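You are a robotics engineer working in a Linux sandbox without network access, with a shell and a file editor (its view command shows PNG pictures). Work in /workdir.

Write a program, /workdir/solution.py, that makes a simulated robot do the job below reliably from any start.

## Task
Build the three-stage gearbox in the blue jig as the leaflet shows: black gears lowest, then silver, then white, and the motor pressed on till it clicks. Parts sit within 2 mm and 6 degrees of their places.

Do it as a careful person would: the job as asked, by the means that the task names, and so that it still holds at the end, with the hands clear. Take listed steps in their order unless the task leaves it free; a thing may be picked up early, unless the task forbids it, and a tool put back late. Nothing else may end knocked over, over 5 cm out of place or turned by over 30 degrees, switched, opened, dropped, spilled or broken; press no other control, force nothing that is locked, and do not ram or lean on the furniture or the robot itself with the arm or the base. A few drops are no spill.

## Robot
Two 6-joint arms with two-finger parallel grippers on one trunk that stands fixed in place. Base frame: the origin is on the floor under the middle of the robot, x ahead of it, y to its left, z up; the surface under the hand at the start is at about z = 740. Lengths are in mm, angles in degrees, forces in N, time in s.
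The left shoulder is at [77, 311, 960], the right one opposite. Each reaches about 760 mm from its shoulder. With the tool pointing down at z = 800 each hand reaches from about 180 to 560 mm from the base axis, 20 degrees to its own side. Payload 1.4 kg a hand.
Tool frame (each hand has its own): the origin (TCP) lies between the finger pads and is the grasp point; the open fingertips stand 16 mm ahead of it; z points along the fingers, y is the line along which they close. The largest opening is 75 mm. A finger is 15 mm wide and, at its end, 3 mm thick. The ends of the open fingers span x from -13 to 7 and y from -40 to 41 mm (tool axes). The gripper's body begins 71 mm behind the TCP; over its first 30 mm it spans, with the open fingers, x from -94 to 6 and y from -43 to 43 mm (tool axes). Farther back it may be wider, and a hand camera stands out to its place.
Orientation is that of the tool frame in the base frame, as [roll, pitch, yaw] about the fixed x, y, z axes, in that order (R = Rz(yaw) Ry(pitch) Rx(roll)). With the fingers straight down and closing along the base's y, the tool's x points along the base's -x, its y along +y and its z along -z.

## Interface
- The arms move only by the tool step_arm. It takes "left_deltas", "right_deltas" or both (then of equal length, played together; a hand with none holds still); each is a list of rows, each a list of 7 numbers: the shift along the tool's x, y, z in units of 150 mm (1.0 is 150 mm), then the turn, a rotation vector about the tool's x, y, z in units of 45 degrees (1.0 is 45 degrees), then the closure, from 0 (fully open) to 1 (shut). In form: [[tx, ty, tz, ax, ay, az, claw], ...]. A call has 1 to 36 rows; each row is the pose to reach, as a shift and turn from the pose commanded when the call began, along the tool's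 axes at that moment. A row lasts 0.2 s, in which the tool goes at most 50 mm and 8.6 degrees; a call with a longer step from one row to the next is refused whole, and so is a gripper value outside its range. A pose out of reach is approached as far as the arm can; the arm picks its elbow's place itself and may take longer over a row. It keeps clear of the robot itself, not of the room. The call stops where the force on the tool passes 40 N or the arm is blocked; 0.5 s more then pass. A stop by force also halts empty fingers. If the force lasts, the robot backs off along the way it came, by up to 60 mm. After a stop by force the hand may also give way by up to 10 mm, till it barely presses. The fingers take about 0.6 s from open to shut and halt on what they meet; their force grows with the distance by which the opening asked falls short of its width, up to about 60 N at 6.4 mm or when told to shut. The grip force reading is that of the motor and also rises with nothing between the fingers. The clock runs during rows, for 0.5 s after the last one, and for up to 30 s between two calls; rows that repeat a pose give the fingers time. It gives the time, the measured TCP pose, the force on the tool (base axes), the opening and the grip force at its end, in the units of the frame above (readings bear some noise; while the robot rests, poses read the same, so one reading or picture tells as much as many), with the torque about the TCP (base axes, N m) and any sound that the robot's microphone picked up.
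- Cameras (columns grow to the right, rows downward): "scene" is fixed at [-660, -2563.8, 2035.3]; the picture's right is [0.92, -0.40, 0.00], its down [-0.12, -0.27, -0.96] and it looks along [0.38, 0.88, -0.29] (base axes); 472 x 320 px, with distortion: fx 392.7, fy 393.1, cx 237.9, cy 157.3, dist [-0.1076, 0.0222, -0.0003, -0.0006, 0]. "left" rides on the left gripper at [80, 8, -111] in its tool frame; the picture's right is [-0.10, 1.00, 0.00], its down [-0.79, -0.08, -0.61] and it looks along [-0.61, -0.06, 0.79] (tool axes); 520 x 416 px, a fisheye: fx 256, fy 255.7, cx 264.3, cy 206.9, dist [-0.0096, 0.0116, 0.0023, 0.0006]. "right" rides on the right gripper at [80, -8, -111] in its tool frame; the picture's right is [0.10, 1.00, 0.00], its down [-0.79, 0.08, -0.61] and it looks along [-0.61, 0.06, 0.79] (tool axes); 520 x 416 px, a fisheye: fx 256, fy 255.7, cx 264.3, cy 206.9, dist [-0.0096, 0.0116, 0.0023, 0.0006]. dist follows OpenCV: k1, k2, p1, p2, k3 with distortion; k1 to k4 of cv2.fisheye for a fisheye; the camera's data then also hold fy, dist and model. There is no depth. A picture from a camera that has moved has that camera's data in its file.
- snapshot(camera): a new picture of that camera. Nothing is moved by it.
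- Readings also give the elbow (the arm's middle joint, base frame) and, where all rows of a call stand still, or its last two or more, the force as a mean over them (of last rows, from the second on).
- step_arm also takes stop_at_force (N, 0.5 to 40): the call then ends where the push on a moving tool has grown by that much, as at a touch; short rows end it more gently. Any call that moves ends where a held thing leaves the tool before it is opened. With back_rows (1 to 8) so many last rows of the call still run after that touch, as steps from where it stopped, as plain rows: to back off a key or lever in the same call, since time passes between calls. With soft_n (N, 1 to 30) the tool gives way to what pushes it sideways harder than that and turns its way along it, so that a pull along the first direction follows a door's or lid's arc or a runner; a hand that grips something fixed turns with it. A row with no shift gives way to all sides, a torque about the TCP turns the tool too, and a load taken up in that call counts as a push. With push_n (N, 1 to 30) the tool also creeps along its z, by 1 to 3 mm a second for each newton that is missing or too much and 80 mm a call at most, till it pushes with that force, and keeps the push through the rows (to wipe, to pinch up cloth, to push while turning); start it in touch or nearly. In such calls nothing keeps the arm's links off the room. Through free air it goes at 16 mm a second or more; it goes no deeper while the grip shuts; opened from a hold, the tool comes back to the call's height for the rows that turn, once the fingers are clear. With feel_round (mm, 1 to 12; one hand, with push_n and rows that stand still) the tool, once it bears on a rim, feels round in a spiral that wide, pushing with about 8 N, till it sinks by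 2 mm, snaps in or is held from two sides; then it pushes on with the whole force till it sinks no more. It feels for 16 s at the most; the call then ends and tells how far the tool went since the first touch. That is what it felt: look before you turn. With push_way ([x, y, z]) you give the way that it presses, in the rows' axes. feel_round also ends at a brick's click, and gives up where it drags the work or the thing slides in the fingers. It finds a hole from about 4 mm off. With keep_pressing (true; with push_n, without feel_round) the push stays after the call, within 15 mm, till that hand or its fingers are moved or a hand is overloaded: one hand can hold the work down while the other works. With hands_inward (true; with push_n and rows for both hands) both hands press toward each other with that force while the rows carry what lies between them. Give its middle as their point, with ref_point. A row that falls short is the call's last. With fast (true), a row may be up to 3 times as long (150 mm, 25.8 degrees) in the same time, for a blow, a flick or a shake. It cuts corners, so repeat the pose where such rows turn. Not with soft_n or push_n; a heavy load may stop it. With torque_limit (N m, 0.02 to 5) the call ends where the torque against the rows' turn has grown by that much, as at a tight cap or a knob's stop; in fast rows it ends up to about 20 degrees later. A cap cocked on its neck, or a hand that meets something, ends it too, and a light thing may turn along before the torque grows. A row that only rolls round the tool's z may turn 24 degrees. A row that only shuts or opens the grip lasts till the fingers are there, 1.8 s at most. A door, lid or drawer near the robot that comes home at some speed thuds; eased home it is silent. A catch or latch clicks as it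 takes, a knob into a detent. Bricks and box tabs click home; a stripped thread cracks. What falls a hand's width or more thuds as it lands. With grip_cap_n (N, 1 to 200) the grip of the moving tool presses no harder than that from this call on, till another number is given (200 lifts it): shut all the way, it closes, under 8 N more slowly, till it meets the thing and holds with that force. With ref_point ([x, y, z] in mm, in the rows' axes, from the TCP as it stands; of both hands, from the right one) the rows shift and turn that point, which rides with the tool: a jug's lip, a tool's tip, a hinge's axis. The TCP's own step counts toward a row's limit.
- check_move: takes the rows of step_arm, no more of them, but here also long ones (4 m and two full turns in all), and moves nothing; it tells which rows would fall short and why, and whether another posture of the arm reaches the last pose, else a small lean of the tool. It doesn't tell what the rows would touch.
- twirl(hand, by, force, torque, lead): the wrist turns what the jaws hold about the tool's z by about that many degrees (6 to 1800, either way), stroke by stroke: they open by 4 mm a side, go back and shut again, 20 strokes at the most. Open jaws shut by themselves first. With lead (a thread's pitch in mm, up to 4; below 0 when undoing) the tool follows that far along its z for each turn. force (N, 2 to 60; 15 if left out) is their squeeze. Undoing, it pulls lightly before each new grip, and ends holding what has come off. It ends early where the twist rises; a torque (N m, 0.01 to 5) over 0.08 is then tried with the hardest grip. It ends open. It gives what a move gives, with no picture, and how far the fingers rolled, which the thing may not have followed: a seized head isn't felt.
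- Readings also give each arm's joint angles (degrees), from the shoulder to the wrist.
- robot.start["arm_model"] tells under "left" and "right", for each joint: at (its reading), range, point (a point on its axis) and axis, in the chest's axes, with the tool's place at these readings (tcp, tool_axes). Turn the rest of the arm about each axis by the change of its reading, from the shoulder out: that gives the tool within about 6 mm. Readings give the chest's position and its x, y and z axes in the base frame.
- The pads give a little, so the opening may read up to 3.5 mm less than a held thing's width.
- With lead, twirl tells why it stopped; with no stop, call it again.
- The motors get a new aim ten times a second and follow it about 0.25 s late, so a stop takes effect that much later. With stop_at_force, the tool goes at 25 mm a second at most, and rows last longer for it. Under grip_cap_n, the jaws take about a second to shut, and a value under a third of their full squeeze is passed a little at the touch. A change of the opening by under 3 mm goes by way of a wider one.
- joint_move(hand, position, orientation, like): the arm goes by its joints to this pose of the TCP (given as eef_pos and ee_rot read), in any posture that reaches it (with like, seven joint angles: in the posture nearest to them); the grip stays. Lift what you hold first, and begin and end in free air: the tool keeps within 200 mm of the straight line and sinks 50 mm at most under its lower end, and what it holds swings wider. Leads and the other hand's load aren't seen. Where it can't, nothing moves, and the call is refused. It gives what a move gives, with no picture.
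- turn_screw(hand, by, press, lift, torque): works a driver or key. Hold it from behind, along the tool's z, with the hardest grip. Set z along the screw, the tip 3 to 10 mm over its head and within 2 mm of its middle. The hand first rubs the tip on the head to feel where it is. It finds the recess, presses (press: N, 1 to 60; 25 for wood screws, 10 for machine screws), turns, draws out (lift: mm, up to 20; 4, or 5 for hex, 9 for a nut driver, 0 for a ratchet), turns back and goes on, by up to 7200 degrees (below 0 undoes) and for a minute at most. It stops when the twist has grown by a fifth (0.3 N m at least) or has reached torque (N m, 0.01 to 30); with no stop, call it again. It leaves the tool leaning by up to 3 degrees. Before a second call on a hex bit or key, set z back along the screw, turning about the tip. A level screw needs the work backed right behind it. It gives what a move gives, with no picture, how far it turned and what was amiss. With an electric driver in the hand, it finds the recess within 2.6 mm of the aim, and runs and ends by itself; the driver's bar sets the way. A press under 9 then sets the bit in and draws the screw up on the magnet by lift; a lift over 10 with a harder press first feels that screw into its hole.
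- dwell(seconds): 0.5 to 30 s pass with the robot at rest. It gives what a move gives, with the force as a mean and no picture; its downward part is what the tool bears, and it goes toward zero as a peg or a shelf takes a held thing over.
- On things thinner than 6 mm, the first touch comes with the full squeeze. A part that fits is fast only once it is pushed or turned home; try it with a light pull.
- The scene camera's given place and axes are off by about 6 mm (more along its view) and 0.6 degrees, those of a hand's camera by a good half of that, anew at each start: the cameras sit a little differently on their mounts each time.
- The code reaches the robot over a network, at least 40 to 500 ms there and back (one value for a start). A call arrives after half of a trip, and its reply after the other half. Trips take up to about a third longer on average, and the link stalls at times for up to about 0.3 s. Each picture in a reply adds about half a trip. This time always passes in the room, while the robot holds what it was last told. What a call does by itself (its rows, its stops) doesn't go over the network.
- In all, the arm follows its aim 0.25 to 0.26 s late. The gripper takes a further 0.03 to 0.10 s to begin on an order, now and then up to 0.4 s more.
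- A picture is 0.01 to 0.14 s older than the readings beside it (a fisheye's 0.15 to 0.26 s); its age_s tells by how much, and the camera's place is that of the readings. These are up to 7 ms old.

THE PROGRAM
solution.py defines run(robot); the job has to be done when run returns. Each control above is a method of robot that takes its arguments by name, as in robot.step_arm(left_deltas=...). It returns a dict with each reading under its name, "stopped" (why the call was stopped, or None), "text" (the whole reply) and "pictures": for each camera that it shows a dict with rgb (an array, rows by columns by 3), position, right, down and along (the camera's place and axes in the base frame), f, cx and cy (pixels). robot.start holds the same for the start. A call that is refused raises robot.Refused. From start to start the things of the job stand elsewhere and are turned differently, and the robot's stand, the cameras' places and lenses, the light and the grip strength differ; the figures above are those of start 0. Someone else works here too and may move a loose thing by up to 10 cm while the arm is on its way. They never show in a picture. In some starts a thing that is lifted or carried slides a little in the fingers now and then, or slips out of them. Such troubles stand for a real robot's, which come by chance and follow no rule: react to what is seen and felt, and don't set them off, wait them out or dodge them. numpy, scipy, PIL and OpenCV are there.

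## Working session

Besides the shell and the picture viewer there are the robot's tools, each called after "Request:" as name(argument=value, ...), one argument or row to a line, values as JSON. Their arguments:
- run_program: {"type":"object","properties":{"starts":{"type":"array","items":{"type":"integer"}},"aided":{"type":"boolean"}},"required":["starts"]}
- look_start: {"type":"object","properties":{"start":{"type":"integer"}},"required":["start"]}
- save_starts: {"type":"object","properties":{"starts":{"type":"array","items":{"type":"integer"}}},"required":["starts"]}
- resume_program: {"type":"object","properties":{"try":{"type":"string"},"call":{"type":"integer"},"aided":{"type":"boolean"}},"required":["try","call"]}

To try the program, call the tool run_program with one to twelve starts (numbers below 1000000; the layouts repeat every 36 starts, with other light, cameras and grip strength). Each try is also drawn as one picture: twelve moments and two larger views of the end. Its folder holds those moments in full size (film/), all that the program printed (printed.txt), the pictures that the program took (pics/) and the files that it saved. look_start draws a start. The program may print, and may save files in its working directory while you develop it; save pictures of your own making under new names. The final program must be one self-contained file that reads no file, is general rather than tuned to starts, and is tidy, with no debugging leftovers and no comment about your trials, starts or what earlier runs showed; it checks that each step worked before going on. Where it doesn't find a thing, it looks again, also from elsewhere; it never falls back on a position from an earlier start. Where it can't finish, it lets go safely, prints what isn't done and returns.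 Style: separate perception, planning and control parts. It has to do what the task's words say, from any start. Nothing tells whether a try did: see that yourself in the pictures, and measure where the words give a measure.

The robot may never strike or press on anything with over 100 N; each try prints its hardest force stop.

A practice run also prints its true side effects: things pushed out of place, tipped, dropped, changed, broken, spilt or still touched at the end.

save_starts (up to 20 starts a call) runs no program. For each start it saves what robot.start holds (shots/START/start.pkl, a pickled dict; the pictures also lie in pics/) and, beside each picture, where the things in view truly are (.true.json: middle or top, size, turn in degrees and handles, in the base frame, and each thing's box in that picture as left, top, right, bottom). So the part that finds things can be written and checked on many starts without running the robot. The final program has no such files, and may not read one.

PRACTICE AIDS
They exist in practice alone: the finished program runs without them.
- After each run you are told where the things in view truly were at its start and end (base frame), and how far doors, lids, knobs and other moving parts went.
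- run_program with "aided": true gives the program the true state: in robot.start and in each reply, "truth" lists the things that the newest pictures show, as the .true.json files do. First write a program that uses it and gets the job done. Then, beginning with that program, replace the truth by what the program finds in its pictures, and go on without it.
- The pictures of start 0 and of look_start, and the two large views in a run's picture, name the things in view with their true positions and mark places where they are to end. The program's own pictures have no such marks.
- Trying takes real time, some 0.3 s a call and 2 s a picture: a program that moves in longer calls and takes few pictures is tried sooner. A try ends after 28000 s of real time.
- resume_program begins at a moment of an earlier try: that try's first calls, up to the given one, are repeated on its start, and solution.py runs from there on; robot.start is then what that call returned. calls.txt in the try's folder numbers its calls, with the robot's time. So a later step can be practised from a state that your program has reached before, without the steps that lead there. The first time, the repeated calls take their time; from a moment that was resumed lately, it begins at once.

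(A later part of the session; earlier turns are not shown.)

Request:
run_program(
  starts=[252,253,254,255,256,257,258,259,260,261,262,263],
  aided=false,
)

```text
start 252: the program ran to its end; ended at 1286 s after 676 calls; force stops 0; side effects: none; picture: runs/039_start252/film.png
truly, at the start (base frame, mm): gear cover middle [681.0, 350.0, 759.0], turned 10.0 degrees; ball bearing middle [493.0, -419.0, 744.0], turned 112.0 degrees; output spindle middle [394.0, 206.0, 776.0], turned 77.0 degrees; black planet gear middle [488.0, 138.0, 751.0], turned 33.0 degrees; black planet gear middle [519.0, -230.0, 749.0], turned -10.0 degrees; black ring gear middle [332.0, -68.0, 752.0], turned 169.0 degrees; planet carrier middle [469.0, 322.0, 758.0], turned 57.0 degrees; silver planet gear middle [627.0, -2.0, 745.0], turned 75.0 degrees; silver planet gear middle [315.0, -152.0, 745.0], turned -64.0 degrees; silver planet gear middle [394.0, -184.0, 745.0], turned 106.0 degrees; silver ring gear middle [350.0, -376.0, 750.0], turned -75.0 degrees; planet carrier middle [569.0, 277.0, 758.0], turned -47.0 degrees; white planet gear middle [460.0, 93.0, 745.0], turned -136.0 degrees; white planet gear middle [519.0, -353.0, 745.0], turned -23.0 degrees; white planet gear middle [342.0, -220.0, 745.0], turned 42.0 degrees; white ring gear middle [502.0, -502.0, 750.0], turned 171.0 degrees
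truly, at the end (base frame, mm): gear cover middle [475.0, 0.0, 781.0], turned -90.0 degrees; black ring gear middle [474.0, 0.0, 808.0], turned 90.0 degrees; planet carrier middle [475.0, 0.0, 832.0], turned 29.0 degrees; silver ring gear middle [474.0, 0.0, 824.0], turned -90.0 degrees; white planet gear middle [467.0, 15.0, 839.0], turned 31.0 degrees; white ring gear middle [473.0, 0.0, 839.0], turned -90.0 degrees; geared motor middle [473.0, 0.0, 874.0], turned -90.0 degrees
The gearbox is built.
calls 676 pics 115 real 1749 cpu 54

start 253: the program ran to its end; ended at 1251 s after 732 calls; force stops 0; side effects: none; picture: runs/039_start253/film.png
truly, at the start (base frame, mm): gear cover middle [627.0, 133.0, 759.0], turned -158.0 degrees; ball bearing middle [523.0, -516.0, 744.0], turned 47.0 degrees; output spindle middle [366.0, -279.0, 770.0], turned -82.0 degrees; black planet gear middle [616.0, -576.0, 745.0], turned 17.0 degrees; black planet gear middle [323.0, -488.0, 745.0], turned -7.0 degrees; black planet gear middle [326.0, -106.0, 745.0], turned -70.0 degrees; black ring gear middle [525.0, -60.0, 752.0], turned -37.0 degrees; planet carrier middle [445.0, 52.0, 758.0], turned 68.0 degrees; silver planet gear middle [367.0, -377.0, 745.0], turned -117.0 degrees; silver planet gear middle [284.0, -633.0, 745.0], turned -141.0 degrees; silver planet gear middle [381.0, -598.0, 745.0], turned 176.0 degrees; silver ring gear middle [277.0, -337.0, 750.0], turned -33.0 degrees; planet carrier middle [343.0, 55.0, 758.0], turned -60.0 degrees; white planet gear middle [305.0, -212.0, 745.0], turned 161.0 degrees; white planet gear middle [268.0, -108.0, 745.0], turned -157.0 degrees; white planet gear middle [452.0, -502.0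, 745.0], turned -58.0 degrees
truly, at the end (base frame, mm): gear cover middle [425.0, -151.0, 781.0], turned -90.0 degrees; ball bearing middle [425.0, -151.0, 795.0], turned 98.0 degrees; output spindle middle [425.0, -151.0, 783.0], turned -93.0 degrees; black planet gear middle [440.0, -152.0, 809.0], turned 59.0 degrees; black planet gear middle [418.0, -136.0, 809.0], turned 55.0 degrees; black ring gear middle [424.0, -151.0, 808.0], turned -90.0 degrees; silver planet gear middle [416.0, -164.0, 824.0], turned -91.0 degrees; silver planet gear middle [440.0, -151.0, 824.0], turned -120.0 degrees; silver ring gear middle [424.0, -151.0, 824.0], turned 90.0 degrees; white planet gear middle [417.0, -165.0, 839.0], turned -6.0 degrees; white ring gear middle [423.0, -151.0, 839.0], turned 90.0 degrees; geared motor middle [423.0, -151.0, 874.0], turned -90.0 degrees; gear tray middle [485.0, -365.0, 746.0], turned -90.0 degrees
The carrier for the silver stage is tried again: the fingers do not get down beside it.
The gearbox is built.
calls 732 pics 121 real 1718 cpu 57

start 254: the program ran to its end; ended at 1011 s after 624 calls; force stops 0; side effects: none; picture: runs/039_start254/film.png
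truly, at the start (base frame, mm): gear cover middle [482.0, 138.0, 765.0], turned -62.0 degrees; ball bearing middle [478.0, -451.0, 744.0], turned -31.0 degrees; output spindle middle [576.0, -126.0, 770.0], turned -139.0 degrees; black planet gear middle [568.0, -55.0, 745.0], turned -127.0 degrees; black planet gear middle [662.0, -532.0, 745.0], turned -28.0 degrees; black ring gear middle [307.0, -173.0, 752.0], turned 10.0 degrees; planet carrier middle [324.0, -3.0, 752.0], turned -31.0 degrees; silver planet gear middle [655.0, -482.0, 745.0], turned -86.0 degrees; silver planet gear middle [516.0, -592.0, 745.0], turned -112.0 degrees; silver planet gear middle [525.0, -549.0, 745.0], turned 11.0 degrees; silver ring gear middle [388.0, -479.0, 750.0], turned -47.0 degrees; planet carrier middle [308.0, 111.0, 752.0], turned -50.0 degrees; white planet gear middle [319.0, -349.0, 745.0], turned -159.0 degrees; white planet gear middle [390.0, -23.0, 745.0], turned -154.0 degrees; white planet gear middle [423.0, -194.0, 745.0], turned 32.0 degrees; white ring gear middle [333.0, -89.0, 750.0], turned -174.0 degrees
truly, at the end (base frame, mm): gear cover middle [475.0, -100.0, 781.0], turned -90.0 degrees; black ring gear middle [474.0, -100.0, 808.0], turned 90.0 degrees; planet carrier middle [474.0, -100.0, 832.0], turned -92.0 degrees; silver ring gear middle [474.0, -99.0, 824.0], turned 90.0 degrees; white planet gear middle [466.0, -113.0, 839.0], turned -119.0 degrees; white planet gear middle [467.0, -85.0, 839.0], turned 73.0 degrees; white ring gear middle [474.0, -99.0, 839.0], turned -89.0 degrees; geared motor middle [474.0, -99.0, 874.0], turned 92.0 degrees
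The gearbox is built.
calls 624 pics 115 real 1351 cpu 50

start 255: the program ran to its end; ended at 1088 s after 678 calls; force stops 0; side effects: none; picture: runs/039_start255/film.png
truly, at the start (base frame, mm): gear cover middle [511.0, 215.0, 765.0], turned -72.0 degrees; ball bearing middle [538.0, -448.0, 744.0], turned -117.0 degrees; output spindle middle [539.0, 109.0, 770.0], turned 105.0 degrees; black planet gear middle [477.0, -90.0, 745.0], turned 11.0 degrees; black planet gear middle [518.0, -185.0, 749.0], turned -43.0 degrees; black planet gear middle [618.0, -9.0, 745.0], turned -67.0 degrees; black ring gear middle [400.0, 19.0, 752.0], turned -135.0 degrees; planet carrier middle [554.0, 351.0, 758.0], turned -137.0 degrees; silver planet gear middle [673.0, -421.0, 745.0], turned -73.0 degrees; silver planet gear middle [464.0, -253.0, 745.0], turned -166.0 degrees; silver ring gear middle [418.0, -477.0, 750.0], turned -107.0 degrees; planet carrier middle [373.0, 333.0, 752.0], turned 40.0 degrees; white planet gear middle [406.0, -195.0, 745.0], turned -12.0 degrees; white planet gear middle [667.0, -371.0, 745.0], turned -162.0 degrees; white planet gear middle [552.0, -401.0, 745.0], turned 47.0 degrees; white ring gear middle [374.0, -270.0, 750.0], turned -111.0 degrees
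truly, at the end (base frame, mm): gear cover middle [525.0, 0.0, 781.0], turned -90.0 degrees; black ring gear middle [524.0, 0.0, 808.0], turned -90.0 degrees; silver ring gear middle [524.0, 0.0, 824.0], turned -90.0 degrees; planet carrier middle [522.0, 1.0, 832.0], turned 25.0 degrees; white planet gear middle [515.0, 15.0, 839.0], turned 2.0 degrees; white planet gear middle [513.0, -12.0, 839.0], turned 91.0 degrees; white ring gear middle [523.0, 0.0, 839.0], turned -90.0 degrees; geared motor middle [523.0, 0.0, 874.0], turned 90.0 degrees
The gearbox is built.
calls 678 pics 112 real 1472 cpu 47

start 256: the program ran to its end; ended at 2713 s after 1638 calls; force stops 0; side effects: none; picture: runs/039_start256/film.png
truly, at the start (base frame, mm): gear cover middle [270.0, 187.0, 759.0], turned 53.0 degrees; ball bearing middle [691.0, -268.0, 744.0], turned -140.0 degrees; output spindle middle [533.0, 30.0, 770.0], turned -135.0 degrees; black planet gear middle [552.0, 250.0, 745.0], turned 40.0 degrees; black planet gear middle [483.0, 142.0, 745.0], turned 112.0 degrees; black planet gear middle [522.0, -85.0, 749.0], turned -1.0 degrees; black ring gear middle [254.0, 35.0, 752.0], turned -118.0 degrees; planet carrier middle [401.0, 363.0, 758.0], turned -173.0 degrees; silver planet gear middle [330.0, -74.0, 745.0], turned 129.0 degrees; silver planet gear middle [254.0, -300.0, 745.0], turned 118.0 degrees; silver planet gear middle [510.0, -127.0, 749.0], turned -144.0 degrees; silver ring gear middle [348.0, -344.0, 750.0], turned 157.0 degrees; planet carrier middle [508.0, 342.0, 758.0], turned 11.0 degrees; white planet gear middle [631.0, -321.0, 745.0], turned -1.0 degrees; white planet gear middle [323.0, -214.0,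 745.0], turned -180.0 degrees; white planet gear middle [349.0, -28.0, 745.0], turned 35.0 degrees
truly, at the end (base frame, mm): gear cover middle [425.0, 50.0, 781.0], turned 90.0 degrees; black ring gear middle [424.0, 50.0, 808.0], turned -90.0 degrees; planet carrier middle [401.0, 363.0, 758.0], turned -173.0 degrees; silver ring gear middle [348.0, -344.0, 750.0], turned 157.0 degrees; white planet gear middle [631.0, -321.0, 745.0], turned -1.0 degrees; white planet gear middle [323.0, -214.0, 745.0], turned -180.0 degrees; white ring gear middle [468.0, -383.0, 750.0], turned 127.0 degrees; geared motor middle [314.0, 479.0, 778.0], turned -172.0 degrees
The cover is tried again: stopped in row 10 (left hand): the held thing left the tool; the commanded pose is now the measured one.
The bearing is tried again: the fingers do not get down beside it.
The silver planet 1 is tried again: the fingers do not get down beside it.
The silver planet 1 is tried again: the fingers do not get down beside it.
The silver planet 3 is tried again: a move fell short.
The silver planet 3 is tried again: it does not go in.
The silver planet 3 has not gone home.
The silver planet 3 is tried again: it is not to be found.
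The silver planet 3 is tried again: it is not to be found.
The silver planet 3 is tried again: it is not to be found.
The silver planet 3 is tried again: it is not to be found.
The silver planet 3 is tried again: it could not be taken.
Not finished: the silver planet 3 could not be fitted. Still to fit: silver planet 3, silver ring, carrier for the white stage, white planet 1, white planet 2, white planet 3, white ring, motor
calls 1638 pics 308 real 3350 cpu 142

start 257: the program ran to its end; ended at 989 s after 518 calls; force stops 0; side effects: gb planet11 is still touched; picture: runs/039_start257/film.png
truly, at the start (base frame, mm): gear cover middle [615.0, 67.0, 765.0], turned -109.0 degrees; ball bearing middle [593.0, -476.0, 744.0], turned 33.0 degrees; output spindle middle [356.0, 219.0, 770.0], turned -62.0 degrees; black planet gear middle [462.0, -360.0, 745.0], turned 109.0 degrees; black planet gear middle [451.0, -180.0, 745.0], turned -169.0 degrees; black planet gear middle [420.0, -224.0, 745.0], turned -96.0 degrees; black ring gear middle [359.0, -243.0, 752.0], turned -81.0 degrees; planet carrier middle [609.0, -88.0, 752.0], turned -165.0 degrees; silver planet gear middle [348.0, -89.0, 745.0], turned -125.0 degrees; silver planet gear middle [775.0, -325.0, 745.0], turned -130.0 degrees; silver planet gear middle [428.0, -12.0, 745.0], turned -157.0 degrees; silver ring gear middle [478.0, -589.0, 750.0], turned -153.0 degrees; planet carrier middle [413.0, 344.0, 752.0], turned 38.0 degrees; white planet gear middle [560.0, -261.0, 749.0], turned -122.0 degrees; white planet gear middle [485.0, -14.0, 745.0], turned 51.0 degrees; white ring gear middle [488.0, -432.0, 750.0], turned 4.0 degrees
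truly, at the end (base frame, mm): gear cover middle [525.0, -101.0, 781.0], turned -90.0 degrees; black ring gear middle [525.0, -101.0, 808.0], turned -91.0 degrees; planet carrier middle [609.0, -88.0, 752.0], turned -165.0 degrees; silver planet gear middle [541.0, -100.0, 824.0], turned -147.0 degrees; silver planet gear middle [518.0, -114.0, 952.0], turned -4.0 degrees; silver planet gear middle [517.0, -87.0, 824.0], turned -163.0 degrees; silver ring gear middle [478.0, -589.0, 750.0], turned -153.0 degrees; planet carrier middle [525.0, -100.0, 817.0], turned 31.0 degrees; white planet gear middle [560.0, -261.0, 749.0], turned -122.0 degrees; white planet gear middle [768.0, -391.0, 745.0], turned 16.0 degrees; white planet gear middle [485.0, -14.0, 745.0], turned 51.0 degrees; white ring gear middle [488.0, -432.0, 750.0], turned 4.0 degrees; gear tray middle [602.0, -277.0, 746.0], turned -85.0 degrees; leaflet middle [839.0, -49.0, 873.0], turned -89.0 degrees
The bearing is tried again: it is not under the hand.
The silver planet 3 is tried again: it does not go down.
The silver planet 3 is tried again: the planet lies badly in the hand.
The silver planet 3 is tried again: the planet lies badly in the hand.
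The silver planet 3 is tried again: the planet lies badly in the hand.
The silver planet 3 is tried again: the planet lies badly in the hand.
The silver planet 3 is tried again: the planet lies badly in the hand.
The silver planet 3 is tried again: the planet lies badly in the hand.
The silver planet 3 is tried again: the planet lies badly in the hand.
The silver planet 3 is tried again: the planet lies badly in the hand.
The silver planet 3 is tried again: the planet lies badly in the hand.
The silver planet 3 is tried again: the planet lies badly in the hand.
The silver planet 3 is tried again: the planet lies badly in the hand.
The silver planet 3 is tried again: the planet lies badly in the hand.
The silver planet 3 is tried again: the planet lies badly in the hand.
Not finished: the silver planet 3 could not be fitted. Still to fit: silver planet 3, silver ring, carrier for the white stage, white planet 1, white planet 2, white planet 3, white ring, motor
The hands are not clear yet: the planet lies badly in the hand.
The hands are not clear yet: the planet lies badly in the hand.
The hands are not clear yet: the planet lies badly in the hand.
calls 518 pics 90 real 1112 cpu 45

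start 258: the program ran to its end; ended at 1186 s after 715 calls; force stops 0; side effects: none; picture: runs/039_start258/film.png
truly, at the start (base frame, mm): gear cover middle [534.0, 94.0, 759.0], turned -112.0 degrees; ball bearing middle [289.0, -87.0, 744.0], turned 69.0 degrees; output spindle middle [294.0, 134.0, 770.0], turned 0.0 degrees; black planet gear middle [432.0, -205.0, 745.0], turned 80.0 degrees; black planet gear middle [321.0, -452.0, 745.0], turned 62.0 degrees; black planet gear middle [516.0, -376.0, 745.0], turned -93.0 degrees; black ring gear middle [332.0, 19.0, 752.0], turned 58.0 degrees; planet carrier middle [317.0, 240.0, 752.0], turned 48.0 degrees; silver planet gear middle [389.0, -303.0, 745.0], turned -158.0 degrees; silver planet gear middle [611.0, -65.0, 745.0], turned 19.0 degrees; silver planet gear middle [689.0, -303.0, 745.0], turned -60.0 degrees; silver ring gear middle [364.0, -379.0, 750.0], turned -92.0 degrees; planet carrier middle [636.0, 311.0, 752.0], turned -2.0 degrees; white planet gear middle [401.0, -506.0, 745.0], turned -82.0 degrees; white planet gear middle [615.0, 137.0, 745.0], turned -172.0 degrees; white planet gear middle [387.0, -66.0, 745.0], turned 136.0 degrees
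truly, at the end (base frame, mm): gear cover middle [475.0, -1.0, 781.0], turned -90.0 degrees; black ring gear middle [475.0, -1.0, 808.0], turned 90.0 degrees; silver ring gear middle [474.0, -1.0, 824.0], turned -90.0 degrees; planet carrier middle [476.0, 0.0, 832.0], turned -90.0 degrees; white planet gear middle [468.0, -15.0, 839.0], turned -11.0 degrees; white planet gear middle [468.0, 13.0, 839.0], turned -128.0 degrees; white ring gear middle [474.0, -1.0, 839.0], turned -90.0 degrees; geared motor middle [474.0, -1.0, 874.0], turned 90.0 degrees
The silver planet 1 is tried again: it does not go down.
The gearbox is built.
calls 715 pics 125 real 1623 cpu 52

start 259: the program ran to its end; ended at 1491 s after 830 calls; force stops 0; side effects: none; picture: runs/039_start259/film.png
truly, at the start (base frame, mm): gear cover middle [561.0, 211.0, 765.0], turned 64.0 degrees; ball bearing middle [623.0, -102.0, 744.0], turned 49.0 degrees; output spindle middle [693.0, 361.0, 770.0], turned -23.0 degrees; black planet gear middle [505.0, 50.0, 745.0], turned -111.0 degrees; black planet gear middle [496.0, -415.0, 745.0], turned -140.0 degrees; black planet gear middle [571.0, -329.0, 749.0], turned -105.0 degrees; black ring gear middle [401.0, -203.0, 752.0], turned 85.0 degrees; planet carrier middle [456.0, 416.0, 752.0], turned 13.0 degrees; silver planet gear middle [452.0, -433.0, 745.0], turned 61.0 degrees; silver planet gear middle [605.0, -408.0, 745.0], turned 121.0 degrees; silver planet gear middle [613.0, -58.0, 745.0], turned 23.0 degrees; silver ring gear middle [650.0, -501.0, 750.0], turned -151.0 degrees; planet carrier middle [373.0, 202.0, 752.0], turned 39.0 degrees; white planet gear middle [662.0, -20.0, 745.0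], turned -86.0 degrees; white planet gear middle [385.0, -16.0, 745.0], turned 139.0 degrees; white planet gear middle [662.0, -408.0, 745.0], turned -53.0 degrees
truly, at the end (base frame, mm): gear cover middle [525.0, -50.0, 781.0], turned 90.0 degrees; black ring gear middle [524.0, -51.0, 808.0], turned 90.0 degrees; planet carrier middle [525.0, -51.0, 832.0], turned -91.0 degrees; silver planet gear middle [516.0, -38.0, 824.0], turned 108.0 degrees; silver planet gear middle [540.0, -52.0, 824.0], turned 161.0 degrees; silver planet gear middle [516.0, -65.0, 824.0], turned 33.0 degrees; silver ring gear middle [524.0, -51.0, 824.0], turned -90.0 degrees; white planet gear middle [541.0, -52.0, 839.0], turned -99.0 degrees; white planet gear middle [517.0, -66.0, 839.0], turned 132.0 degrees; white ring gear middle [524.0, -52.0, 839.0], turned 90.0 degrees; geared motor middle [524.0, -52.0, 874.0], turned 90.0 degrees
The spindle is tried again: it does not go in.
The gearbox is built.
calls 830 pics 135 real 1891 cpu 61

start 260: the program ran to its end; ended at 997 s after 632 calls; force stops 0; side effects: none; picture: runs/039_start260/film.png
truly, at the start (base frame, mm): gear cover middle [309.0, 144.0, 759.0], turned 87.0 degrees; ball bearing middle [360.0, -498.0, 744.0], turned 48.0 degrees; output spindle middle [319.0, 242.0, 770.0], turned 175.0 degrees; black planet gear middle [384.0, -159.0, 745.0], turned -131.0 degrees; black planet gear middle [371.0, -71.0, 745.0], turned -135.0 degrees; black planet gear middle [529.0, -236.0, 749.0], turned -40.0 degrees; black ring gear middle [691.0, -467.0, 752.0], turned 60.0 degrees; planet carrier middle [458.0, 105.0, 758.0], turned 55.0 degrees; silver planet gear middle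 [502.0, -590.0, 745.0], turned 31.0 degrees; silver planet gear middle [563.0, -64.0, 745.0], turned -85.0 degrees; silver planet gear middle [330.0, -91.0, 745.0], turned 51.0 degrees; silver ring gear middle [348.0, -247.0, 750.0], turned -156.0 degrees; planet carrier middle [355.0, 18.0, 752.0], turned 167.0 degrees; white planet gear middle [566.0, -168.0, 745.0], turned -130.0 degrees; white planet gear middle [615.0, -52.0, 745.0], turned -150.0 degrees; white planet gear middle [424.0, -184.0, 745.0], turned -88.0 degrees
truly, at the end (base frame, mm): gear cover middle [475.0, -100.0, 781.0], turned 90.0 degrees; black ring gear middle [475.0, -99.0, 808.0], turned 90.0 degrees; silver ring gear middle [474.0, -99.0, 824.0], turned -90.0 degrees; planet carrier middle [475.0, -99.0, 832.0], turned 151.0 degrees; white planet gear middle [490.0, -99.0, 839.0], turned -105.0 degrees; white planet gear middle [466.0, -85.0, 839.0], turned -18.0 degrees; white ring gear middle [474.0, -99.0, 839.0], turned 90.0 degrees; geared motor middle [474.0, -99.0, 874.0], turned -90.0 degrees
The gearbox is built.
calls 632 pics 112 real 1366 cpu 50

start 261: the program ran to its end; ended at 1173 s after 707 calls; force stops 0; side effects: none; picture: runs/039_start261/film.png
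truly, at the start (base frame, mm): gear cover middle [315.0, 226.0, 759.0], turned 55.0 degrees; ball bearing middle [537.0, -434.0, 744.0], turned 60.0 degrees; output spindle middle [339.0, 37.0, 770.0], turned -29.0 degrees; black planet gear middle [471.0, -280.0, 749.0], turned 128.0 degrees; black planet gear middle [488.0, -386.0, 745.0], turned 115.0 degrees; black planet gear middle [635.0, -358.0, 745.0], turned 129.0 degrees; black ring gear middle [329.0, -496.0, 752.0], turned 24.0 degrees; planet carrier middle [564.0, 26.0, 752.0], turned 162.0 degrees; silver planet gear middle [427.0, -484.0, 745.0], turned -160.0 degrees; silver planet gear middle [587.0, -299.0, 749.0], turned -110.0 degrees; silver planet gear middle [317.0, -202.0, 745.0], turned -83.0 degrees; silver ring gear middle [472.0, -561.0, 750.0], turned -16.0 degrees; planet carrier middle [297.0, 117.0, 752.0], turned -61.0 degrees; white planet gear middle [561.0, -386.0, 745.0], turned 69.0 degrees; white planet gear middle [615.0, -88.0, 745.0], turned 60.0 degrees; white planet gear middle [538.0, -82.0, 745.0], turned 150.0 degrees
truly, at the end (base frame, mm): geared motor middle [474.0, -50.0, 874.0], turned -90.0 degrees
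The motor is tried again: a move fell short.
The gearbox is built.
calls 707 pics 116 real 1600 cpu 54

start 262: the program ran to its end; ended at 2737 s after 1447 calls; force stops 1, the hardest at 40 N; side effects: none; picture: runs/039_start262/film.png
truly, at the start (base frame, mm): gear cover middle [285.0, 369.0, 759.0], turned 41.0 degrees; ball bearing middle [298.0, -358.0, 744.0], turned -80.0 degrees; output spindle middle [400.0, 263.0, 776.0], turned 25.0 degrees; black planet gear middle [264.0, 0.0, 745.0], turned -24.0 degrees; black planet gear middle [285.0, -146.0, 745.0], turned -149.0 degrees; black planet gear middle [538.0, -24.0, 745.0], turned -175.0 degrees; black ring gear middle [275.0, -210.0, 752.0], turned 13.0 degrees; planet carrier middle [315.0, 240.0, 753.0], turned -155.0 degrees; silver planet gear middle [493.0, -300.0, 749.0], turned 14.0 degrees; silver planet gear middle [381.0, -148.0, 745.0], turned -152.0 degrees; silver planet gear middle [358.0, 164.0, 751.0], turned 7.0 degrees; silver ring gear middle [410.0, -415.0, 750.0], turned 117.0 degrees; planet carrier middle [288.0, 112.0, 752.0], turned 126.0 degrees; white planet gear middle [378.0, -314.0, 745.0], turned -155.0 degrees; white planet gear middle [520.0, 19.0, 745.0], turned 134.0 degrees; white planet gear middle [443.0, -100.0, 745.0], turned -41.0 degrees
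truly, at the end (base frame, mm): black ring gear middle [425.0, -1.0, 808.0], turned -90.0 degrees; planet carrier middle [315.0, 240.0, 753.0], turned -155.0 degrees; silver planet gear middle [358.0, 164.0, 751.0], turned 7.0 degrees; silver ring gear middle [412.0, -415.0, 750.0], turned 118.0 degrees; planet carrier middle [424.0, -1.0, 817.0], turned 150.0 degrees; white planet gear middle [378.0, -314.0, 745.0], turned -155.0 degrees; white planet gear middle [520.0, 19.0, 745.0], turned 134.0 degrees; white ring gear middle [297.0, -475.0, 750.0], turned 0.0 degrees; geared motor middle [510.0, 127.0, 784.0], turned 13.0 degrees
The silver planet 3 is tried again: it is not to be found.
The silver planet 3 is tried again: no grasp reaches the planet.
The silver planet 3 has not gone home.
The silver planet 3 is tried again: it is not to be found.
The silver planet 3 is tried again: stopped in row 13 (right hand): the force on the tool passed its limit at 40 N (the readings are from after the stop); the commanded pose is now the measured one.
The silver planet 3 is tried again: the fingers did not close on it.
The silver planet 3 is tried again: it is not to be found.
The silver planet 3 is tried again: it is not to be found.
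The silver planet 3 is tried again: it is not to be found.
The silver planet 3 is tried again: it is not to be found.
The silver planet 3 is tried again: no grasp reaches the planet.
Not finished: the silver planet 3 could not be fitted. Still to fit: silver planet 3, silver ring, carrier for the white stage, white planet 1, white planet 2, white planet 3, white ring, motor
calls 1447 pics 379 real 3188 cpu 165

start 263: the program ran to its end; ended at 1446 s after 743 calls; force stops 0; side effects: none; picture: runs/039_start263/film.png
truly, at the start (base frame, mm): gear cover middle [601.0, 332.0, 759.0], turned 34.0 degrees; ball bearing middle [606.0, -463.0, 744.0], turned 22.0 degrees; output spindle middle [466.0, 70.0, 776.0], turned 121.0 degrees; black planet gear middle [621.0, -299.0, 745.0], turned -49.0 degrees; black planet gear middle [458.0, -582.0, 745.0], turned 92.0 degrees; black planet gear middle [540.0, -556.0, 745.0], turned -37.0 degrees; black ring gear middle [291.0, -255.0, 752.0], turned 146.0 degrees; planet carrier middle [302.0, -31.0, 752.0], turned 94.0 degrees; silver planet gear middle [446.0, -396.0, 749.0], turned -97.0 degrees; silver planet gear middle [376.0, -251.0, 745.0], turned -86.0 degrees; silver planet gear middle [303.0, -170.0, 745.0], turned 26.0 degrees; silver ring gear middle [358.0, -528.0, 750.0], turned -60.0 degrees; planet carrier middle [560.0, -18.0, 752.0], turned 138.0 degrees; white planet gear middle [581.0, -278.0, 745.0], turned 59.0 degrees; white planet gear middle [559.0, -477.0, 745.0], turned 56.0 degrees; white planet gear middle [475.0, -482.0, 745.0], turned 158.0 degrees
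truly, at the end (base frame, mm): gear cover middle [424.0, -100.0, 781.0], turned -90.0 degrees; ball bearing middle [424.0, -101.0, 795.0], turned 72.0 degrees; black ring gear middle [424.0, -101.0, 808.0], turned 90.0 degrees; planet carrier middle [425.0, -101.0, 832.0], turned 30.0 degrees; silver planet gear middle [440.0, -100.0, 824.0], turned -54.0 degrees; silver planet gear middle [416.0, -114.0, 824.0], turned -48.0 degrees; silver planet gear middle [416.0, -86.0, 824.0], turned 23.0 degrees; silver ring gear middle [424.0, -101.0, 824.0], turned 90.0 degrees; planet carrier middle [424.0, -100.0, 817.0], turned 150.0 degrees; white planet gear middle [416.0, -87.0, 839.0], turned 108.0 degrees; white planet gear middle [416.0, -115.0, 839.0], turned -162.0 degrees; white ring gear middle [424.0, -101.0, 839.0], turned 90.0 degrees; geared motor middle [424.0, -101.0, 874.0], turned 90.0 degrees; gear tray middle [478.0, -323.0, 746.0], turned -85.0 degrees
The black planet 1 is tried again: no grasp reaches the planet.
The black planet 1 has not gone home.
The silver planet 2 is tried again: the fingers do not get down to the floor.
The silver planet 3 is tried again: the fingers do not get down to the floor.
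The silver planet 3 is tried again: the fingers do not get down to the floor.
The silver planet 3 is tried again: the fingers do not get down to the floor.
The carrier for the white stage is tried again: stopped in row 8 (right hand): the held thing left the tool; the commanded pose is now the measured one.
The gearbox is built.
calls 743 pics 148 real 1819 cpu 69
```

```bash
cd /workdir/dev; cp -r ../src src_run039; echo "#### 257"; sed -n '/STEP 11/,$p' ../runs/039_start257/trace.txt | grep -v settle | cut -c1-165 | head -48; echo "#### 262"; sed -n '/STEP 11/,$p' ../runs/039_start262/trace.txt | grep "plan \|GONE\|SURVEY\|PRINT\|see insp\|see pick\|held\|take\|STOP\|floor\|SEAT" | cut -c1-135 | head -50
```

```text
#### 257
 430 == STEP 11 silver planet 3 clock 805 cpu 33 []
 430   plan planet 0.27 [ 779.5 -316.7  740. ] yaw 0.0 tilt 0.0 right pitch 60 cost 106.5  RAKE
 433      see inspect planet 0.89/1  [ 773.9 -319.7  740. ] yaw 0.0 tilt 0.0 
 433   plan planet 0.37 [ 773.9 -319.7  740. ] yaw 0.0 tilt 0.0 right pitch 57 cost 105.4  RAKE
 434     grip 0.0 -> 0.0 [ 776.32 -324.67  801.69]
 436     dip 21.7 -> 13.0 [ 773.36 -324.69  762.03] lack 0.21
 439     grip 75.0 -> 74.9 [ 728.55 -322.88  799.07]
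 442   plan planet 0.46 [ 763.4 -323.6  740. ] yaw 0.0 tilt 0.0 right pitch 50 cost 33.1 RELAY [380.  80. 740.] yaw 50.0 tilt 0.0 
 445      see inspect planet 0.56/4  [ 770.5 -324.5  740.1] yaw -0.0 tilt 0.0 
 445   plan planet 0.74 [ 770.5 -324.5  740.1] yaw -0.0 tilt 0.0 right pitch 53 cost 45.1 RELAY [380.  80. 740.] yaw 50.0 tilt 0.0 
 448      see pick planet 0.57/5  [ 772.6 -324.8  740. ] yaw -0.0 tilt 0.0 
 451     dip 11.3 -> 4.9 [ 760.59 -324.15  757.37] lack 0.21
 452     dip 7.0 -> 2.5 [ 759.49 -323.85  754.89] lack 0.21
 453     dip 7.0 -> -0.4 [ 759.31 -323.52  755.25] lack 0.21
 453     floor 1.1
 454     grip 8.5 -> 13.5 [ 758.97 -323.52  754.36]
 454     take planet tips 0.3
 458      held planet 0.47/11 0.71  [-1.1 -1.4 -1.6 -0.1  0.   0. ] [378.7  76.9 762.3] yaw 49.7 tilt 0.6 
 460     dip 9.5 -> 3.9 [374.4   70.42 756.7 ] lack 0.21
 461     grip 29.0 -> 28.6 [374.4   70.42 756.7 ]
 462   plan planet 0.74 [381.4  78.9 740. ] yaw 50.0 tilt 0.0 right pitch 15 cost 0.7  
 465      see inspect planet 0.86/3  [380.4  77.7 748.4] yaw 59.0 tilt 90.3 
 465   plan planet 0.33 [380.4  77.7 748.4] yaw 59.0 tilt 90.3 left pitch 28 cost 46.2  
 469      see inspect planet 0.72/5  [378.2  82.2 748.6] yaw -121.7 tilt 89.8 
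 469   plan planet 0.38 [378.2  82.2 748.6] yaw -121.7 tilt 89.8 left pitch 28 cost 34.2  
 472      see pick planet 0.82/16  [378.7  82.8 749.1] yaw -123.6 tilt 89.6 
 477     dip 9.9 -> 9.7  lack 0.17
 478     grip 8.5 -> 13.2 [368.69  72.57 759.94]
 478     take planet tips -4.3
 482      see insert jig 0.79/8 
 482      see insert black ring 0.75/10 
 482      see insert planet 0.62/1 
 482      see insert planet 0.85/4 
 482      see insert carrier 0.68/4  [525.3 -99.8 804.6] yaw 1.1 tilt 0.1 
 482      held planet 0.74/3 0.77  [-0.3  0.3  0.3 -0.3 -0.3 -0. ] [ 516.6 -112.7  839.5] yaw -118.2 tilt 0.2 
 482    hover 9.5 [0. 0.] 0 q [-42.  43.  81.  -8.   5.  -1.]
 486      see hover jig 0.81/2 
 486      see hover black ring 0.78/9 
 486      see hover planet 0.89/1 
 486      see hover planet 0.81/1 
 486      see hover carrier 0.68/3  [525.4 -99.9 804.6] yaw 1.1 tilt 0.1 
 486      held planet 0.54/2 0.64  [-0.2  0.2 -0.4  0.6  0.5 -0. ] [ 518.4 -114.3  835. ] yaw -119.0 tilt 0.6 
 489     dip 12.2 -> 8.8 [ 0.08 -0.45 -7.78 -0.9  -0.4  -0.  ] lack 0.17
 491     press 5 [ 0.34 -0.4  -6.96 -0.94 -0.46  0.04] False
 492     dip 4.5 -> 0.2 [ 0.32 -0.01 -6.82 -0.89 -0.42  0.06] lack 0.17
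 493     dip 4.3 -> 0.3 [ 0.59  0.66 -6.57 -0.86 -0.36  0.13] lack 0.17
 497     dip 4.6 -> 0.6 [ 0.07  0.34 -6.6  -1.23  0.12  0.45] lack 0.17
 498     dip 4.1 -> -0.1 [-0.09  1.06 -6.69 -1.12  0.24  0.49] lack 0.17
#### 262
 441   plan planet 1.02 [442.8 -96.  740. ] yaw 0.0 tilt 0.0 right pitch 8 cost 0.9  
 444      see inspect planet 0.64/1  [ 443.4 -101.7  740. ] yaw 0.0 tilt 0.0 
 444   plan planet 1.14 [521.5  16.4 740. ] yaw 0.0 tilt 0.0 right pitch 22 cost 1.7  
 448      see inspect planet 0.56/1  [518.8  19.8 740. ] yaw -0.0 tilt 0.0 
 448   plan planet 1.35 [ 376.2 -314.4  740. ] yaw 0.0 tilt 0.0 right pitch 8 cost 0.6  
 451      see inspect planet 0.68/0  [ 379.  -315.1  740. ] yaw 0.0 tilt 0.0 
 451  SURVEY {'anew': True}
 492   plan planet 0.74 [361.5 162.9 754.2] yaw -150.0 tilt 90.0 left pitch 37 cost 20.7 RELAY [ 380. -240.  740.] yaw -60.0 tilt 0.0 
 504   GONE planet [357.4  160.59 754.2 ] 
 504   plan planet 1.21 [520.5  18.2 740. ] yaw 0.0 tilt 0.0 left pitch 15 cost 0.7  
 507      see inspect planet 0.85/0  [520.5  18.8 740. ] yaw 0.0 tilt 0.0 
 507   plan planet 1.21 [441.7 -97.1 740. ] yaw 0.0 tilt 0.0 left pitch 22 cost 1.7  
 510      see inspect planet 0.91/1  [ 442.3 -101.6  740. ] yaw 0.0 tilt 0.0 
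 510   plan planet 1.34 [ 377.2 -314.6  740. ] yaw 0.0 tilt 0.0 right pitch 8 cost 2.6  
 514      see inspect planet 0.78/0  [ 378.3 -313.6  740. ] yaw 0.0 tilt 0.0 
 514  SURVEY {'anew': True}
 552   plan planet 1.25 [ 444.6 -102.5  740. ] yaw 0.0 tilt 0.0 right pitch 8 cost 0.8  
 557      see inspect planet 0.78/1  [ 443.2 -101.5  740. ] yaw -0.0 tilt 0.0 
 557   plan planet 1.29 [522.1  18.  740. ] yaw 0.0 tilt 0.0 right pitch 22 cost 1.7  
 560      see inspect planet 0.86/0  [518.8  19.1 740. ] yaw 0.0 tilt 0.0 
 560   plan planet 1.34 [ 377.1 -314.2  740. ] yaw 0.0 tilt 0.0 right pitch 8 cost 0.6  
 563      see inspect planet 0.86/1  [ 378.3 -313.4  740. ] yaw 0.0 tilt 0.0 
 563  PRINT The silver planet 3 is tried again: it is not to be found.
 574   plan planet 1.75 [ 379.2 -312.8  740. ] yaw 0.0 tilt 0.0 right pitch 8 cost 0.6  
 577      see inspect planet 0.72/1  [ 378.9 -312.9  740. ] yaw 0.0 tilt 0.0 
 577  SURVEY {'anew': True}
 617  PRINT The silver planet 3 is tried again: no grasp reaches the planet.
 622    SEAT planet 0.34/5.2 [ 4.71 -2.25 -0.07  1.17  0.39  0.14] [415.3 -15.4 819.2] yaw -121.2 tilt 0.0 
 625    SEAT planet 0.39/1.0 [-0.53  0.25  1.69  0.75 -1.55 -0.01] [415.4 -15.5 819.3] yaw -120.6 tilt 0.0 
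 628    SEAT planet 0.25/0.5 [ 0.73  0.42 -0.96  0.46 -0.33  0.  ] [415.4 -15.5 819.3] yaw -120.6 tilt 0.0 
 637  PRINT The silver planet 3 has not gone home.
 637   plan planet 1.18 [523.4  15.6 740. ] yaw 0.0 tilt 0.0 left pitch 15 cost 0.7  
 641      see inspect planet 0.83/1  [520.8  18.5 740. ] yaw 0.0 tilt 0.0 
 641   plan planet 1.26 [ 376.8 -317.6  740. ] yaw 0.0 tilt 0.0 right pitch 8 cost 2.6  
 645      see inspect planet 0.76/0  [ 378.5 -314.1  740. ] yaw 0.0 tilt 0.0 
 645   plan planet 1.34 [ 442.7 -102.4  740. ] yaw 0.0 tilt 0.0 right pitch 8 cost 0.9  
 648      see inspect planet 0.80/0  [ 443.1 -100.3  740. ] yaw -0.0 tilt 0.0 
 648  SURVEY {'anew': True}
 686   plan planet 1.18 [520.5  18.1 740. ] yaw 0.0 tilt 0.0 right pitch 22 cost 1.7  
 690      see inspect planet 0.74/1  [520.5  17.7 740. ] yaw -0.0 tilt 0.0 
 690   plan planet 1.26 [442.  -97.2 740. ] yaw 0.0 tilt 0.0 right pitch 8 cost 0.9  
 693      see inspect planet 0.86/0  [442.9 -99.4 740. ] yaw -0.0 tilt 0.0 
 693   plan planet 1.44 [ 376.6 -314.7  740. ] yaw 0.0 tilt 0.0 right pitch 8 cost 0.6  
 696      see inspect planet 0.82/0  [ 378.3 -313.4  740. ] yaw 0.0 tilt 0.0 
 696  SURVEY {'anew': True}
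 735   plan planet 1.15 [442.6 -96.3 740. ] yaw 0.0 tilt 0.0 right pitch 8 cost 0.9  
 739      see inspect planet 0.68/1  [ 444.  -101.4  740. ] yaw -0.0 tilt 0.0 
 739   plan planet 1.18 [522.7  17.  740. ] yaw 0.0 tilt 0.0 right pitch 22 cost 1.7  
 742      see inspect planet 0.86/0  [519.5  19.4 740. ] yaw 0.0 tilt 0.0 
 742   plan planet 1.35 [ 377.3 -312.7  740. ] yaw 0.0 tilt 0.0 right pitch 8 cost 0.6  
```

```bash
cd /workdir/dev; echo "#### 256"; sed -n '/STEP 11/,$p' ../runs/039_start256/trace.txt | grep -v "settle\|see hover\|see insert" | cut -c1-150 | head -120; grep "== " ../runs/039_start256/trace.txt | cut -c1-80
```

```text
#### 256
 763 == STEP 11 silver planet 3 clock 1200 cpu 46 []
 763   plan planet 0.55 [ 251.9 -301.5  740. ] yaw 0.0 tilt 0.0 right pitch 17 cost 3.5  
 768      see inspect planet 0.83/0  [ 254.9 -301.1  740. ] yaw 0.0 tilt 0.0 
 768   plan planet 0.63 [ 254.9 -301.1  740. ] yaw 0.0 tilt 0.0 right pitch 15 cost 3.0  
 771      see inspect planet 0.63/0  [ 253.5 -301.2  740. ] yaw 0.0 tilt 0.0 
 771   plan planet 0.51 [ 253.5 -301.2  740. ] yaw 0.0 tilt 0.0 right pitch 10 cost 3.5  
 776      see pick planet 0.63/2  [ 253.4 -302.   739.9] yaw 0.0 tilt 0.0 
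 781     dip 15.1 -> 11.4 [ 252.47 -302.82  756.71] lack 0.60
 782     dip 7.0 -> 0.4 [ 252.89 -303.1   756.32] lack 0.60
 782     floor 0.2
 788     dip 8.7 -> 9.4  lack 0.56
 794     dip 5.0 -> 5.6  lack 0.56
 796     dip 10.4 -> 11.0  lack 0.52
 802     dip 9.0 -> 9.7  lack 0.50
 803     grip 8.5 -> 13.5 [ 254.41 -302.48  757.18]
 803     take planet tips 0.8
 807      held planet 0.57/0 0.54  [-0.2  0.4 -0.1 -0.  -0.  -0. ] [408.7  39.8 839.6] yaw -123.6 tilt 0.5 
 807    hover 9.5 [0. 0.] 0 q [ 36.  48.  53.  77. -10. 103.]
 813      held planet 0.49/0 0.76 SLID [ 0.1 -0.2  3.2 -7.4 -2.  -0.2] [415.2  36.2 840.3] yaw -134.7 tilt 7.7 
 821     dip 9.2 -> 1.0 [  4.52  -5.8  -12.73  -1.73  -1.03  12.21] lack 0.50
 823     press 5 [  8.9   -6.3  -13.18  -2.85  -1.46  12.13] False
 824    hover 9.5 [0. 0.] 0 q [ 34.  40.  69.  62. -20. 114.]
 831      held planet 0.53/1 0.44  [-0.   0.1 -0.2 -1.1 -0.4  0.1] [410.8  35.4 828.2] yaw -131.1 tilt 1.0 
 839     dip 2.3 -> 4.4 [ 3.09 -1.25 -2.41 -2.29  0.59  8.78] lack 0.50
 840   STOP [ 33.8   39.8   75.04  54.98 -17.92 117.5 ]  | 
 840  PRINT The silver planet 3 is tried again: a move fell short.
 840  RECOVER {'regrip': True} True
 841     grip 8.5 -> 13.5 [ 2.42 -0.71 -2.46 -2.53  1.06  8.85]
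 845      held planet 0.58/5 0.79 SLID [-0.9 -0.2 -3.  -2.2  6.3  0. ] [ 368.2 -204.6  755.8] yaw -40.1 tilt 8.5 
 848     dip 9.2 -> 6.6 [ 30.9  239.08  81.71   0.35   0.24 -91.06] lack 0.50
 849     grip 29.0 -> 29.6 [ 379.21 -201.06  757.05]
 850   plan planet 0.51 [ 378.3 -201.2  740. ] yaw -40.0 tilt 0.0 right pitch 15 cost 0.7  
 854      see inspect planet 0.78/0  [ 379.5 -202.1  740. ] yaw 0.0 tilt 0.0 
 854   plan planet 0.50 [ 379.5 -202.1  740. ] yaw 0.0 tilt 0.0 right pitch 15 cost 0.7  
 857      see inspect planet 0.90/0  [ 378.4 -200.6  740. ] yaw 0.0 tilt 0.0 
 857   plan planet 0.27 [ 378.4 -200.6  740. ] yaw 0.0 tilt 0.0 right pitch 15 cost 0.7  
 861      see pick planet 0.74/1  [ 378.2 -200.9  740. ] yaw -0.0 tilt 0.0 
 866     dip 13.1 -> 10.0 [ 376.9  -201.26  756.99] lack 0.50
 867     dip 7.0 -> 0.3 [ 376.79 -201.36  756.66] lack 0.50
 867     floor -0.2
 868     grip 8.5 -> 13.4 [ 376.86 -201.33  756.77]
 868     take planet tips 0.0
 872      held planet 0.89/1 0.89  [-0.5 -0.5 -0.2 -0.1  0.1  0. ] [412.3  40.  843.2] yaw -131.1 tilt 0.3 
 872    hover 9.5 [0. 0.] 0 q [44. 49. 48. 68. -2.  5.]
 877      held planet 0.93/0 0.80  [ 0.1  0.1  0.2 -0.   0.  -0. ] [411.6  38.2 832.5] yaw -130.4 tilt 0.9 
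 884     dip 8.8 -> 4.0 [-0.41 -0.68 -9.3  -0.25  0.42 -0.73] lack 0.50
 886     press 5 [-0.5  -0.91 -9.5  -0.29  0.46 -0.73] False
 887    hover 9.5 [0. 0.] 0 q [44. 48. 50. 65. -2.  5.]
 892      held planet 0.82/1 0.79  [ 0.   0.   0.4  0.2 -0.2 -0. ] [411.3  38.2 834.9] yaw -130.3 tilt 1.3 
 898     dip 11.5 -> 6.4 [-0.75  0.5  -9.57 -0.25  0.54 -2.25] lack 0.50
 900     press 5 [-0.41 -0.11 -9.69 -0.27  0.57 -2.34] False
 901    hover 9.5 [ 1.6 -0.1] 0 q [44. 48. 51. 66. -2.  5.]
 907      held planet 0.75/1 0.45  [-0.1 -0.  -0.2 -0.   0.  -0. ] [409.   38.3 834.1] yaw -133.7 tilt 0.9 
 909     dip 10.2 -> 5.9 [ 1.05  1.27 -8.75  0.01  0.4  -0.96] lack 0.50
 911     press 5 [ 1.26  1.11 -9.04  0.1   0.44 -1.01] False
 912    hover 9.5 [-1.6  0.1] 0 q [44. 47. 51. 65. -2.  6.]
 916      held planet 0.83/1 0.83  [-0.   0.   0.1  0.1 -0.1 -0. ] [411.4  39.8 832.1] yaw -133.0 tilt 0.2 
 919     dip 8.2 -> 3.9 [-0.7  -1.11 -8.76  0.57 -0.04  0.64] lack 0.50
 921     press 5 [ 0.06 -1.55 -9.    0.61 -0.08  0.61] False
 922    hover 9.5 [-0.1 -1.6] 0 q [44. 49. 47. 68. -2.  6.]
 927      held planet 0.57/2 0.57  [ 0.   0.   0.4  0.3 -0.4  0. ] [409.3  38.8 832.4] yaw -131.0 tilt 1.2 
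 932     dip 8.4 -> 3.7 [ 0.94 -0.45 -9.26 -0.34  0.69  0.32] lack 0.50
 934     press 5 [ 2.1  -0.65 -9.54 -0.25  0.55  0.22] False
 935    hover 9.5 [0.1 1.6] 0 q [44. 48. 50. 67. -2.  3.]
 941      held planet 0.92/0 0.73  [ 0.   0.  -0.   0.2 -0.2  0. ] [411.8  35.2 834.7] yaw -127.2 tilt 1.1 
 943     dip 11.0 -> 6.2 [-1.15  0.62 -9.22 -0.45  0.37 -2.61] lack 0.50
 945     press 5 [-0.17  0.06 -9.47 -0.4   0.3  -2.72] False
 945  PRINT The silver planet 3 is tried again: it does not go in.
 945  RECOVER {'regrip': True} True
 946     grip 8.5 -> 13.3 [-0.17  0.05 -9.29 -0.38  0.29 -2.72]
 951      held planet 0.89/1 0.89  [ 0.  -0.  -0.2  0.   0.   0. ] [ 375.8 -241.2  760.8] yaw -159.7 tilt 0.9 
 954     dip 12.8 -> 7.8 [ 30.53 277.61  79.35   0.41   0.28  29.94] lack 0.50
 955     grip 29.0 -> 29.1 [ 378.66 -240.69  756.8 ]
 956   plan planet 0.27 [ 379.7 -240.6  740. ] yaw -160.0 tilt 0.0 right pitch 15 cost 2.7  
 959      see inspect planet 0.78/0  [ 380.6 -241.6  740. ] yaw -0.0 tilt 0.0 
 959   plan planet 0.49 [ 380.6 -241.6  740. ] yaw -0.0 tilt 0.0 right pitch 15 cost 0.7  
 962      see inspect planet 0.78/0  [ 380.  -241.3  740. ] yaw -0.0 tilt 0.0 
 962   plan planet 0.32 [ 380.  -241.3  740. ] yaw -0.0 tilt 0.0 right pitch 15 cost 0.7  
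 966      see pick planet 0.57/1  [ 379.8 -241.4  740. ] yaw -0.0 tilt 0.0 
 970     dip 14.7 -> 11.5 [ 377.98 -241.61  757.08] lack 0.50
 971     dip 7.0 -> 0.3 [ 378.19 -241.85  756.78] lack 0.50
 971     floor -0.1
 972     grip 8.5 -> 13.4 [ 378.24 -241.85  756.84]
 972     take planet tips -0.2
 976      held planet 0.81/0 0.85  [-0.1 -0.2 -0.1 -0.1  0.1  0. ] [412.9  39.8 844.4] yaw -131.0 tilt 0.5 
 976    hover 9.5 [0. 0.] 0 q [44. 47. 51. 66. -2.  6.]
 980      held planet 0.92/1 0.90 SLID [-0.5 -0.4  2.5  3.9 -5.  -0.1] [408.9  37.8 834.9] yaw -133.3 tilt 7.1 
 982     dip 11.1 -> 4.5 [ -0.75  -0.01 -11.2   -4.22   5.29  -0.3 ] lack 0.50
 984     press 5 [ -0.15  -0.28 -11.67  -4.19   5.24  -0.34] False
 985    hover 9.5 [0. 0.] 0 q [44. 47. 52. 63. -2.  7.]
 989      held planet 0.64/1 0.56  [-0.1 -0.1  0.   0.6 -0.7  0.1] [411.2  37.8 836.8] yaw -131.8 tilt 1.4 
 993     dip 9.2 -> 3.8 [ 0.3   0.2  -9.92 -0.35  0.3   0.54] lack 0.50
 995     press 5 [ 1.09  0.74 -9.65 -0.24  0.04  0.54] False
 996    hover 9.5 [ 1.6 -0.1] 0 q [43. 56. 36. 78. -2.  6.]
1000      held planet 0.58/3 0.61 SLID [-1.  -0.6 -5.7  1.9 -2.3 -0.1] [409.1  35.6 825.3] yaw -130.7 tilt 3.6 
1003     dip 9.6 -> 9.2 [ 2.99  1.54 -4.96  0.29 -0.51  1.13] lack 0.50
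1007     grip 21.0 -> 21.5 [418.57  35.1  845.41]
1011      see has_gone_home jig 0.92/2 
1011      see has_gone_home black ring 0.82/2 
1011      see has_gone_home planet 0.71/10 
1011      see has_gone_home planet 0.88/4 
1011      see has_gone_home carrier 0.75/2  [419.5  48.9 804.9] yaw -28.0 tilt 0.2 
1011      see has_gone_home planet 0.39/2 BAD
1011    SEAT planet 0.57/6.8 [ 5.29 -3.69  2.36  0.49  0.91  0.38] [405.6  40.  819.4] yaw -148.0 tilt 0.2 
1014      see has_gone_home jig 0.91/7 
1014      see has_gone_home black ring 0.82/3 
1014      see has_gone_home planet 0.80/0 
1014      see has_gone_home planet 0.51/5 
1014      see has_gone_home carrier 0.72/2  [419.8  48.9 804.9] yaw -28.2 tilt 0.2 
1014      see has_gone_home planet 0.42/9 BAD
1014    SEAT planet 0.51/1.8 [-1.47  0.36  1.94  0.39 -0.47 -0.04] [405.8  40.1 819.4] yaw -148.2 tilt 0.2 
1017      see has_gone_home jig 0.91/3 
1017      see has_gone_home black ring 0.92/4 
1017      see has_gone_home planet 0.62/2 
1017      see has_gone_home planet 0.60/1 
1017      see has_gone_home carrier 0.71/2  [419.8  48.9 804.9] yaw -28.2 tilt 0.2 
1017      see has_gone_home planet 0.36/6 BAD
1017    SEAT planet 0.48/7.1 [ 4.21 -4.8   3.91 -0.35 -2.03  0.13] [405.8  40.  819.4] yaw -148.2 tilt 0.2 
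1027  PRINT The silver planet 3 has not gone home.
1027   plan planet 0.16 [462.6 102.6 749.1] yaw 0.0 tilt 0.0 left pitch 0 cost 2.8  
  74 == STEP 1 cover clock 121 cpu 10 []
 135 == STEP 2 bearing clock 133 cpu 18 []
 260 == STEP 3 spindle clock 394 cpu 25 []
 289 == STEP 4 black planet 1 clock 394 cpu 27 []
 364 == STEP 5 black planet 2 clock 618 cpu 29 []
 420 == STEP 6 black planet 3 clock 624 cpu 31 []
 446 == STEP 7 black ring clock 624 cpu 33 []
 481 == STEP 8 carrier for the silver stage clock 624 cpu 35 []
 508 == STEP 9 silver planet 1 clock 624 cpu 36 []
 729 == STEP 10 silver planet 2 clock 1193 cpu 43 []
 763 == STEP 11 silver planet 3 clock 1200 cpu 46 []
```

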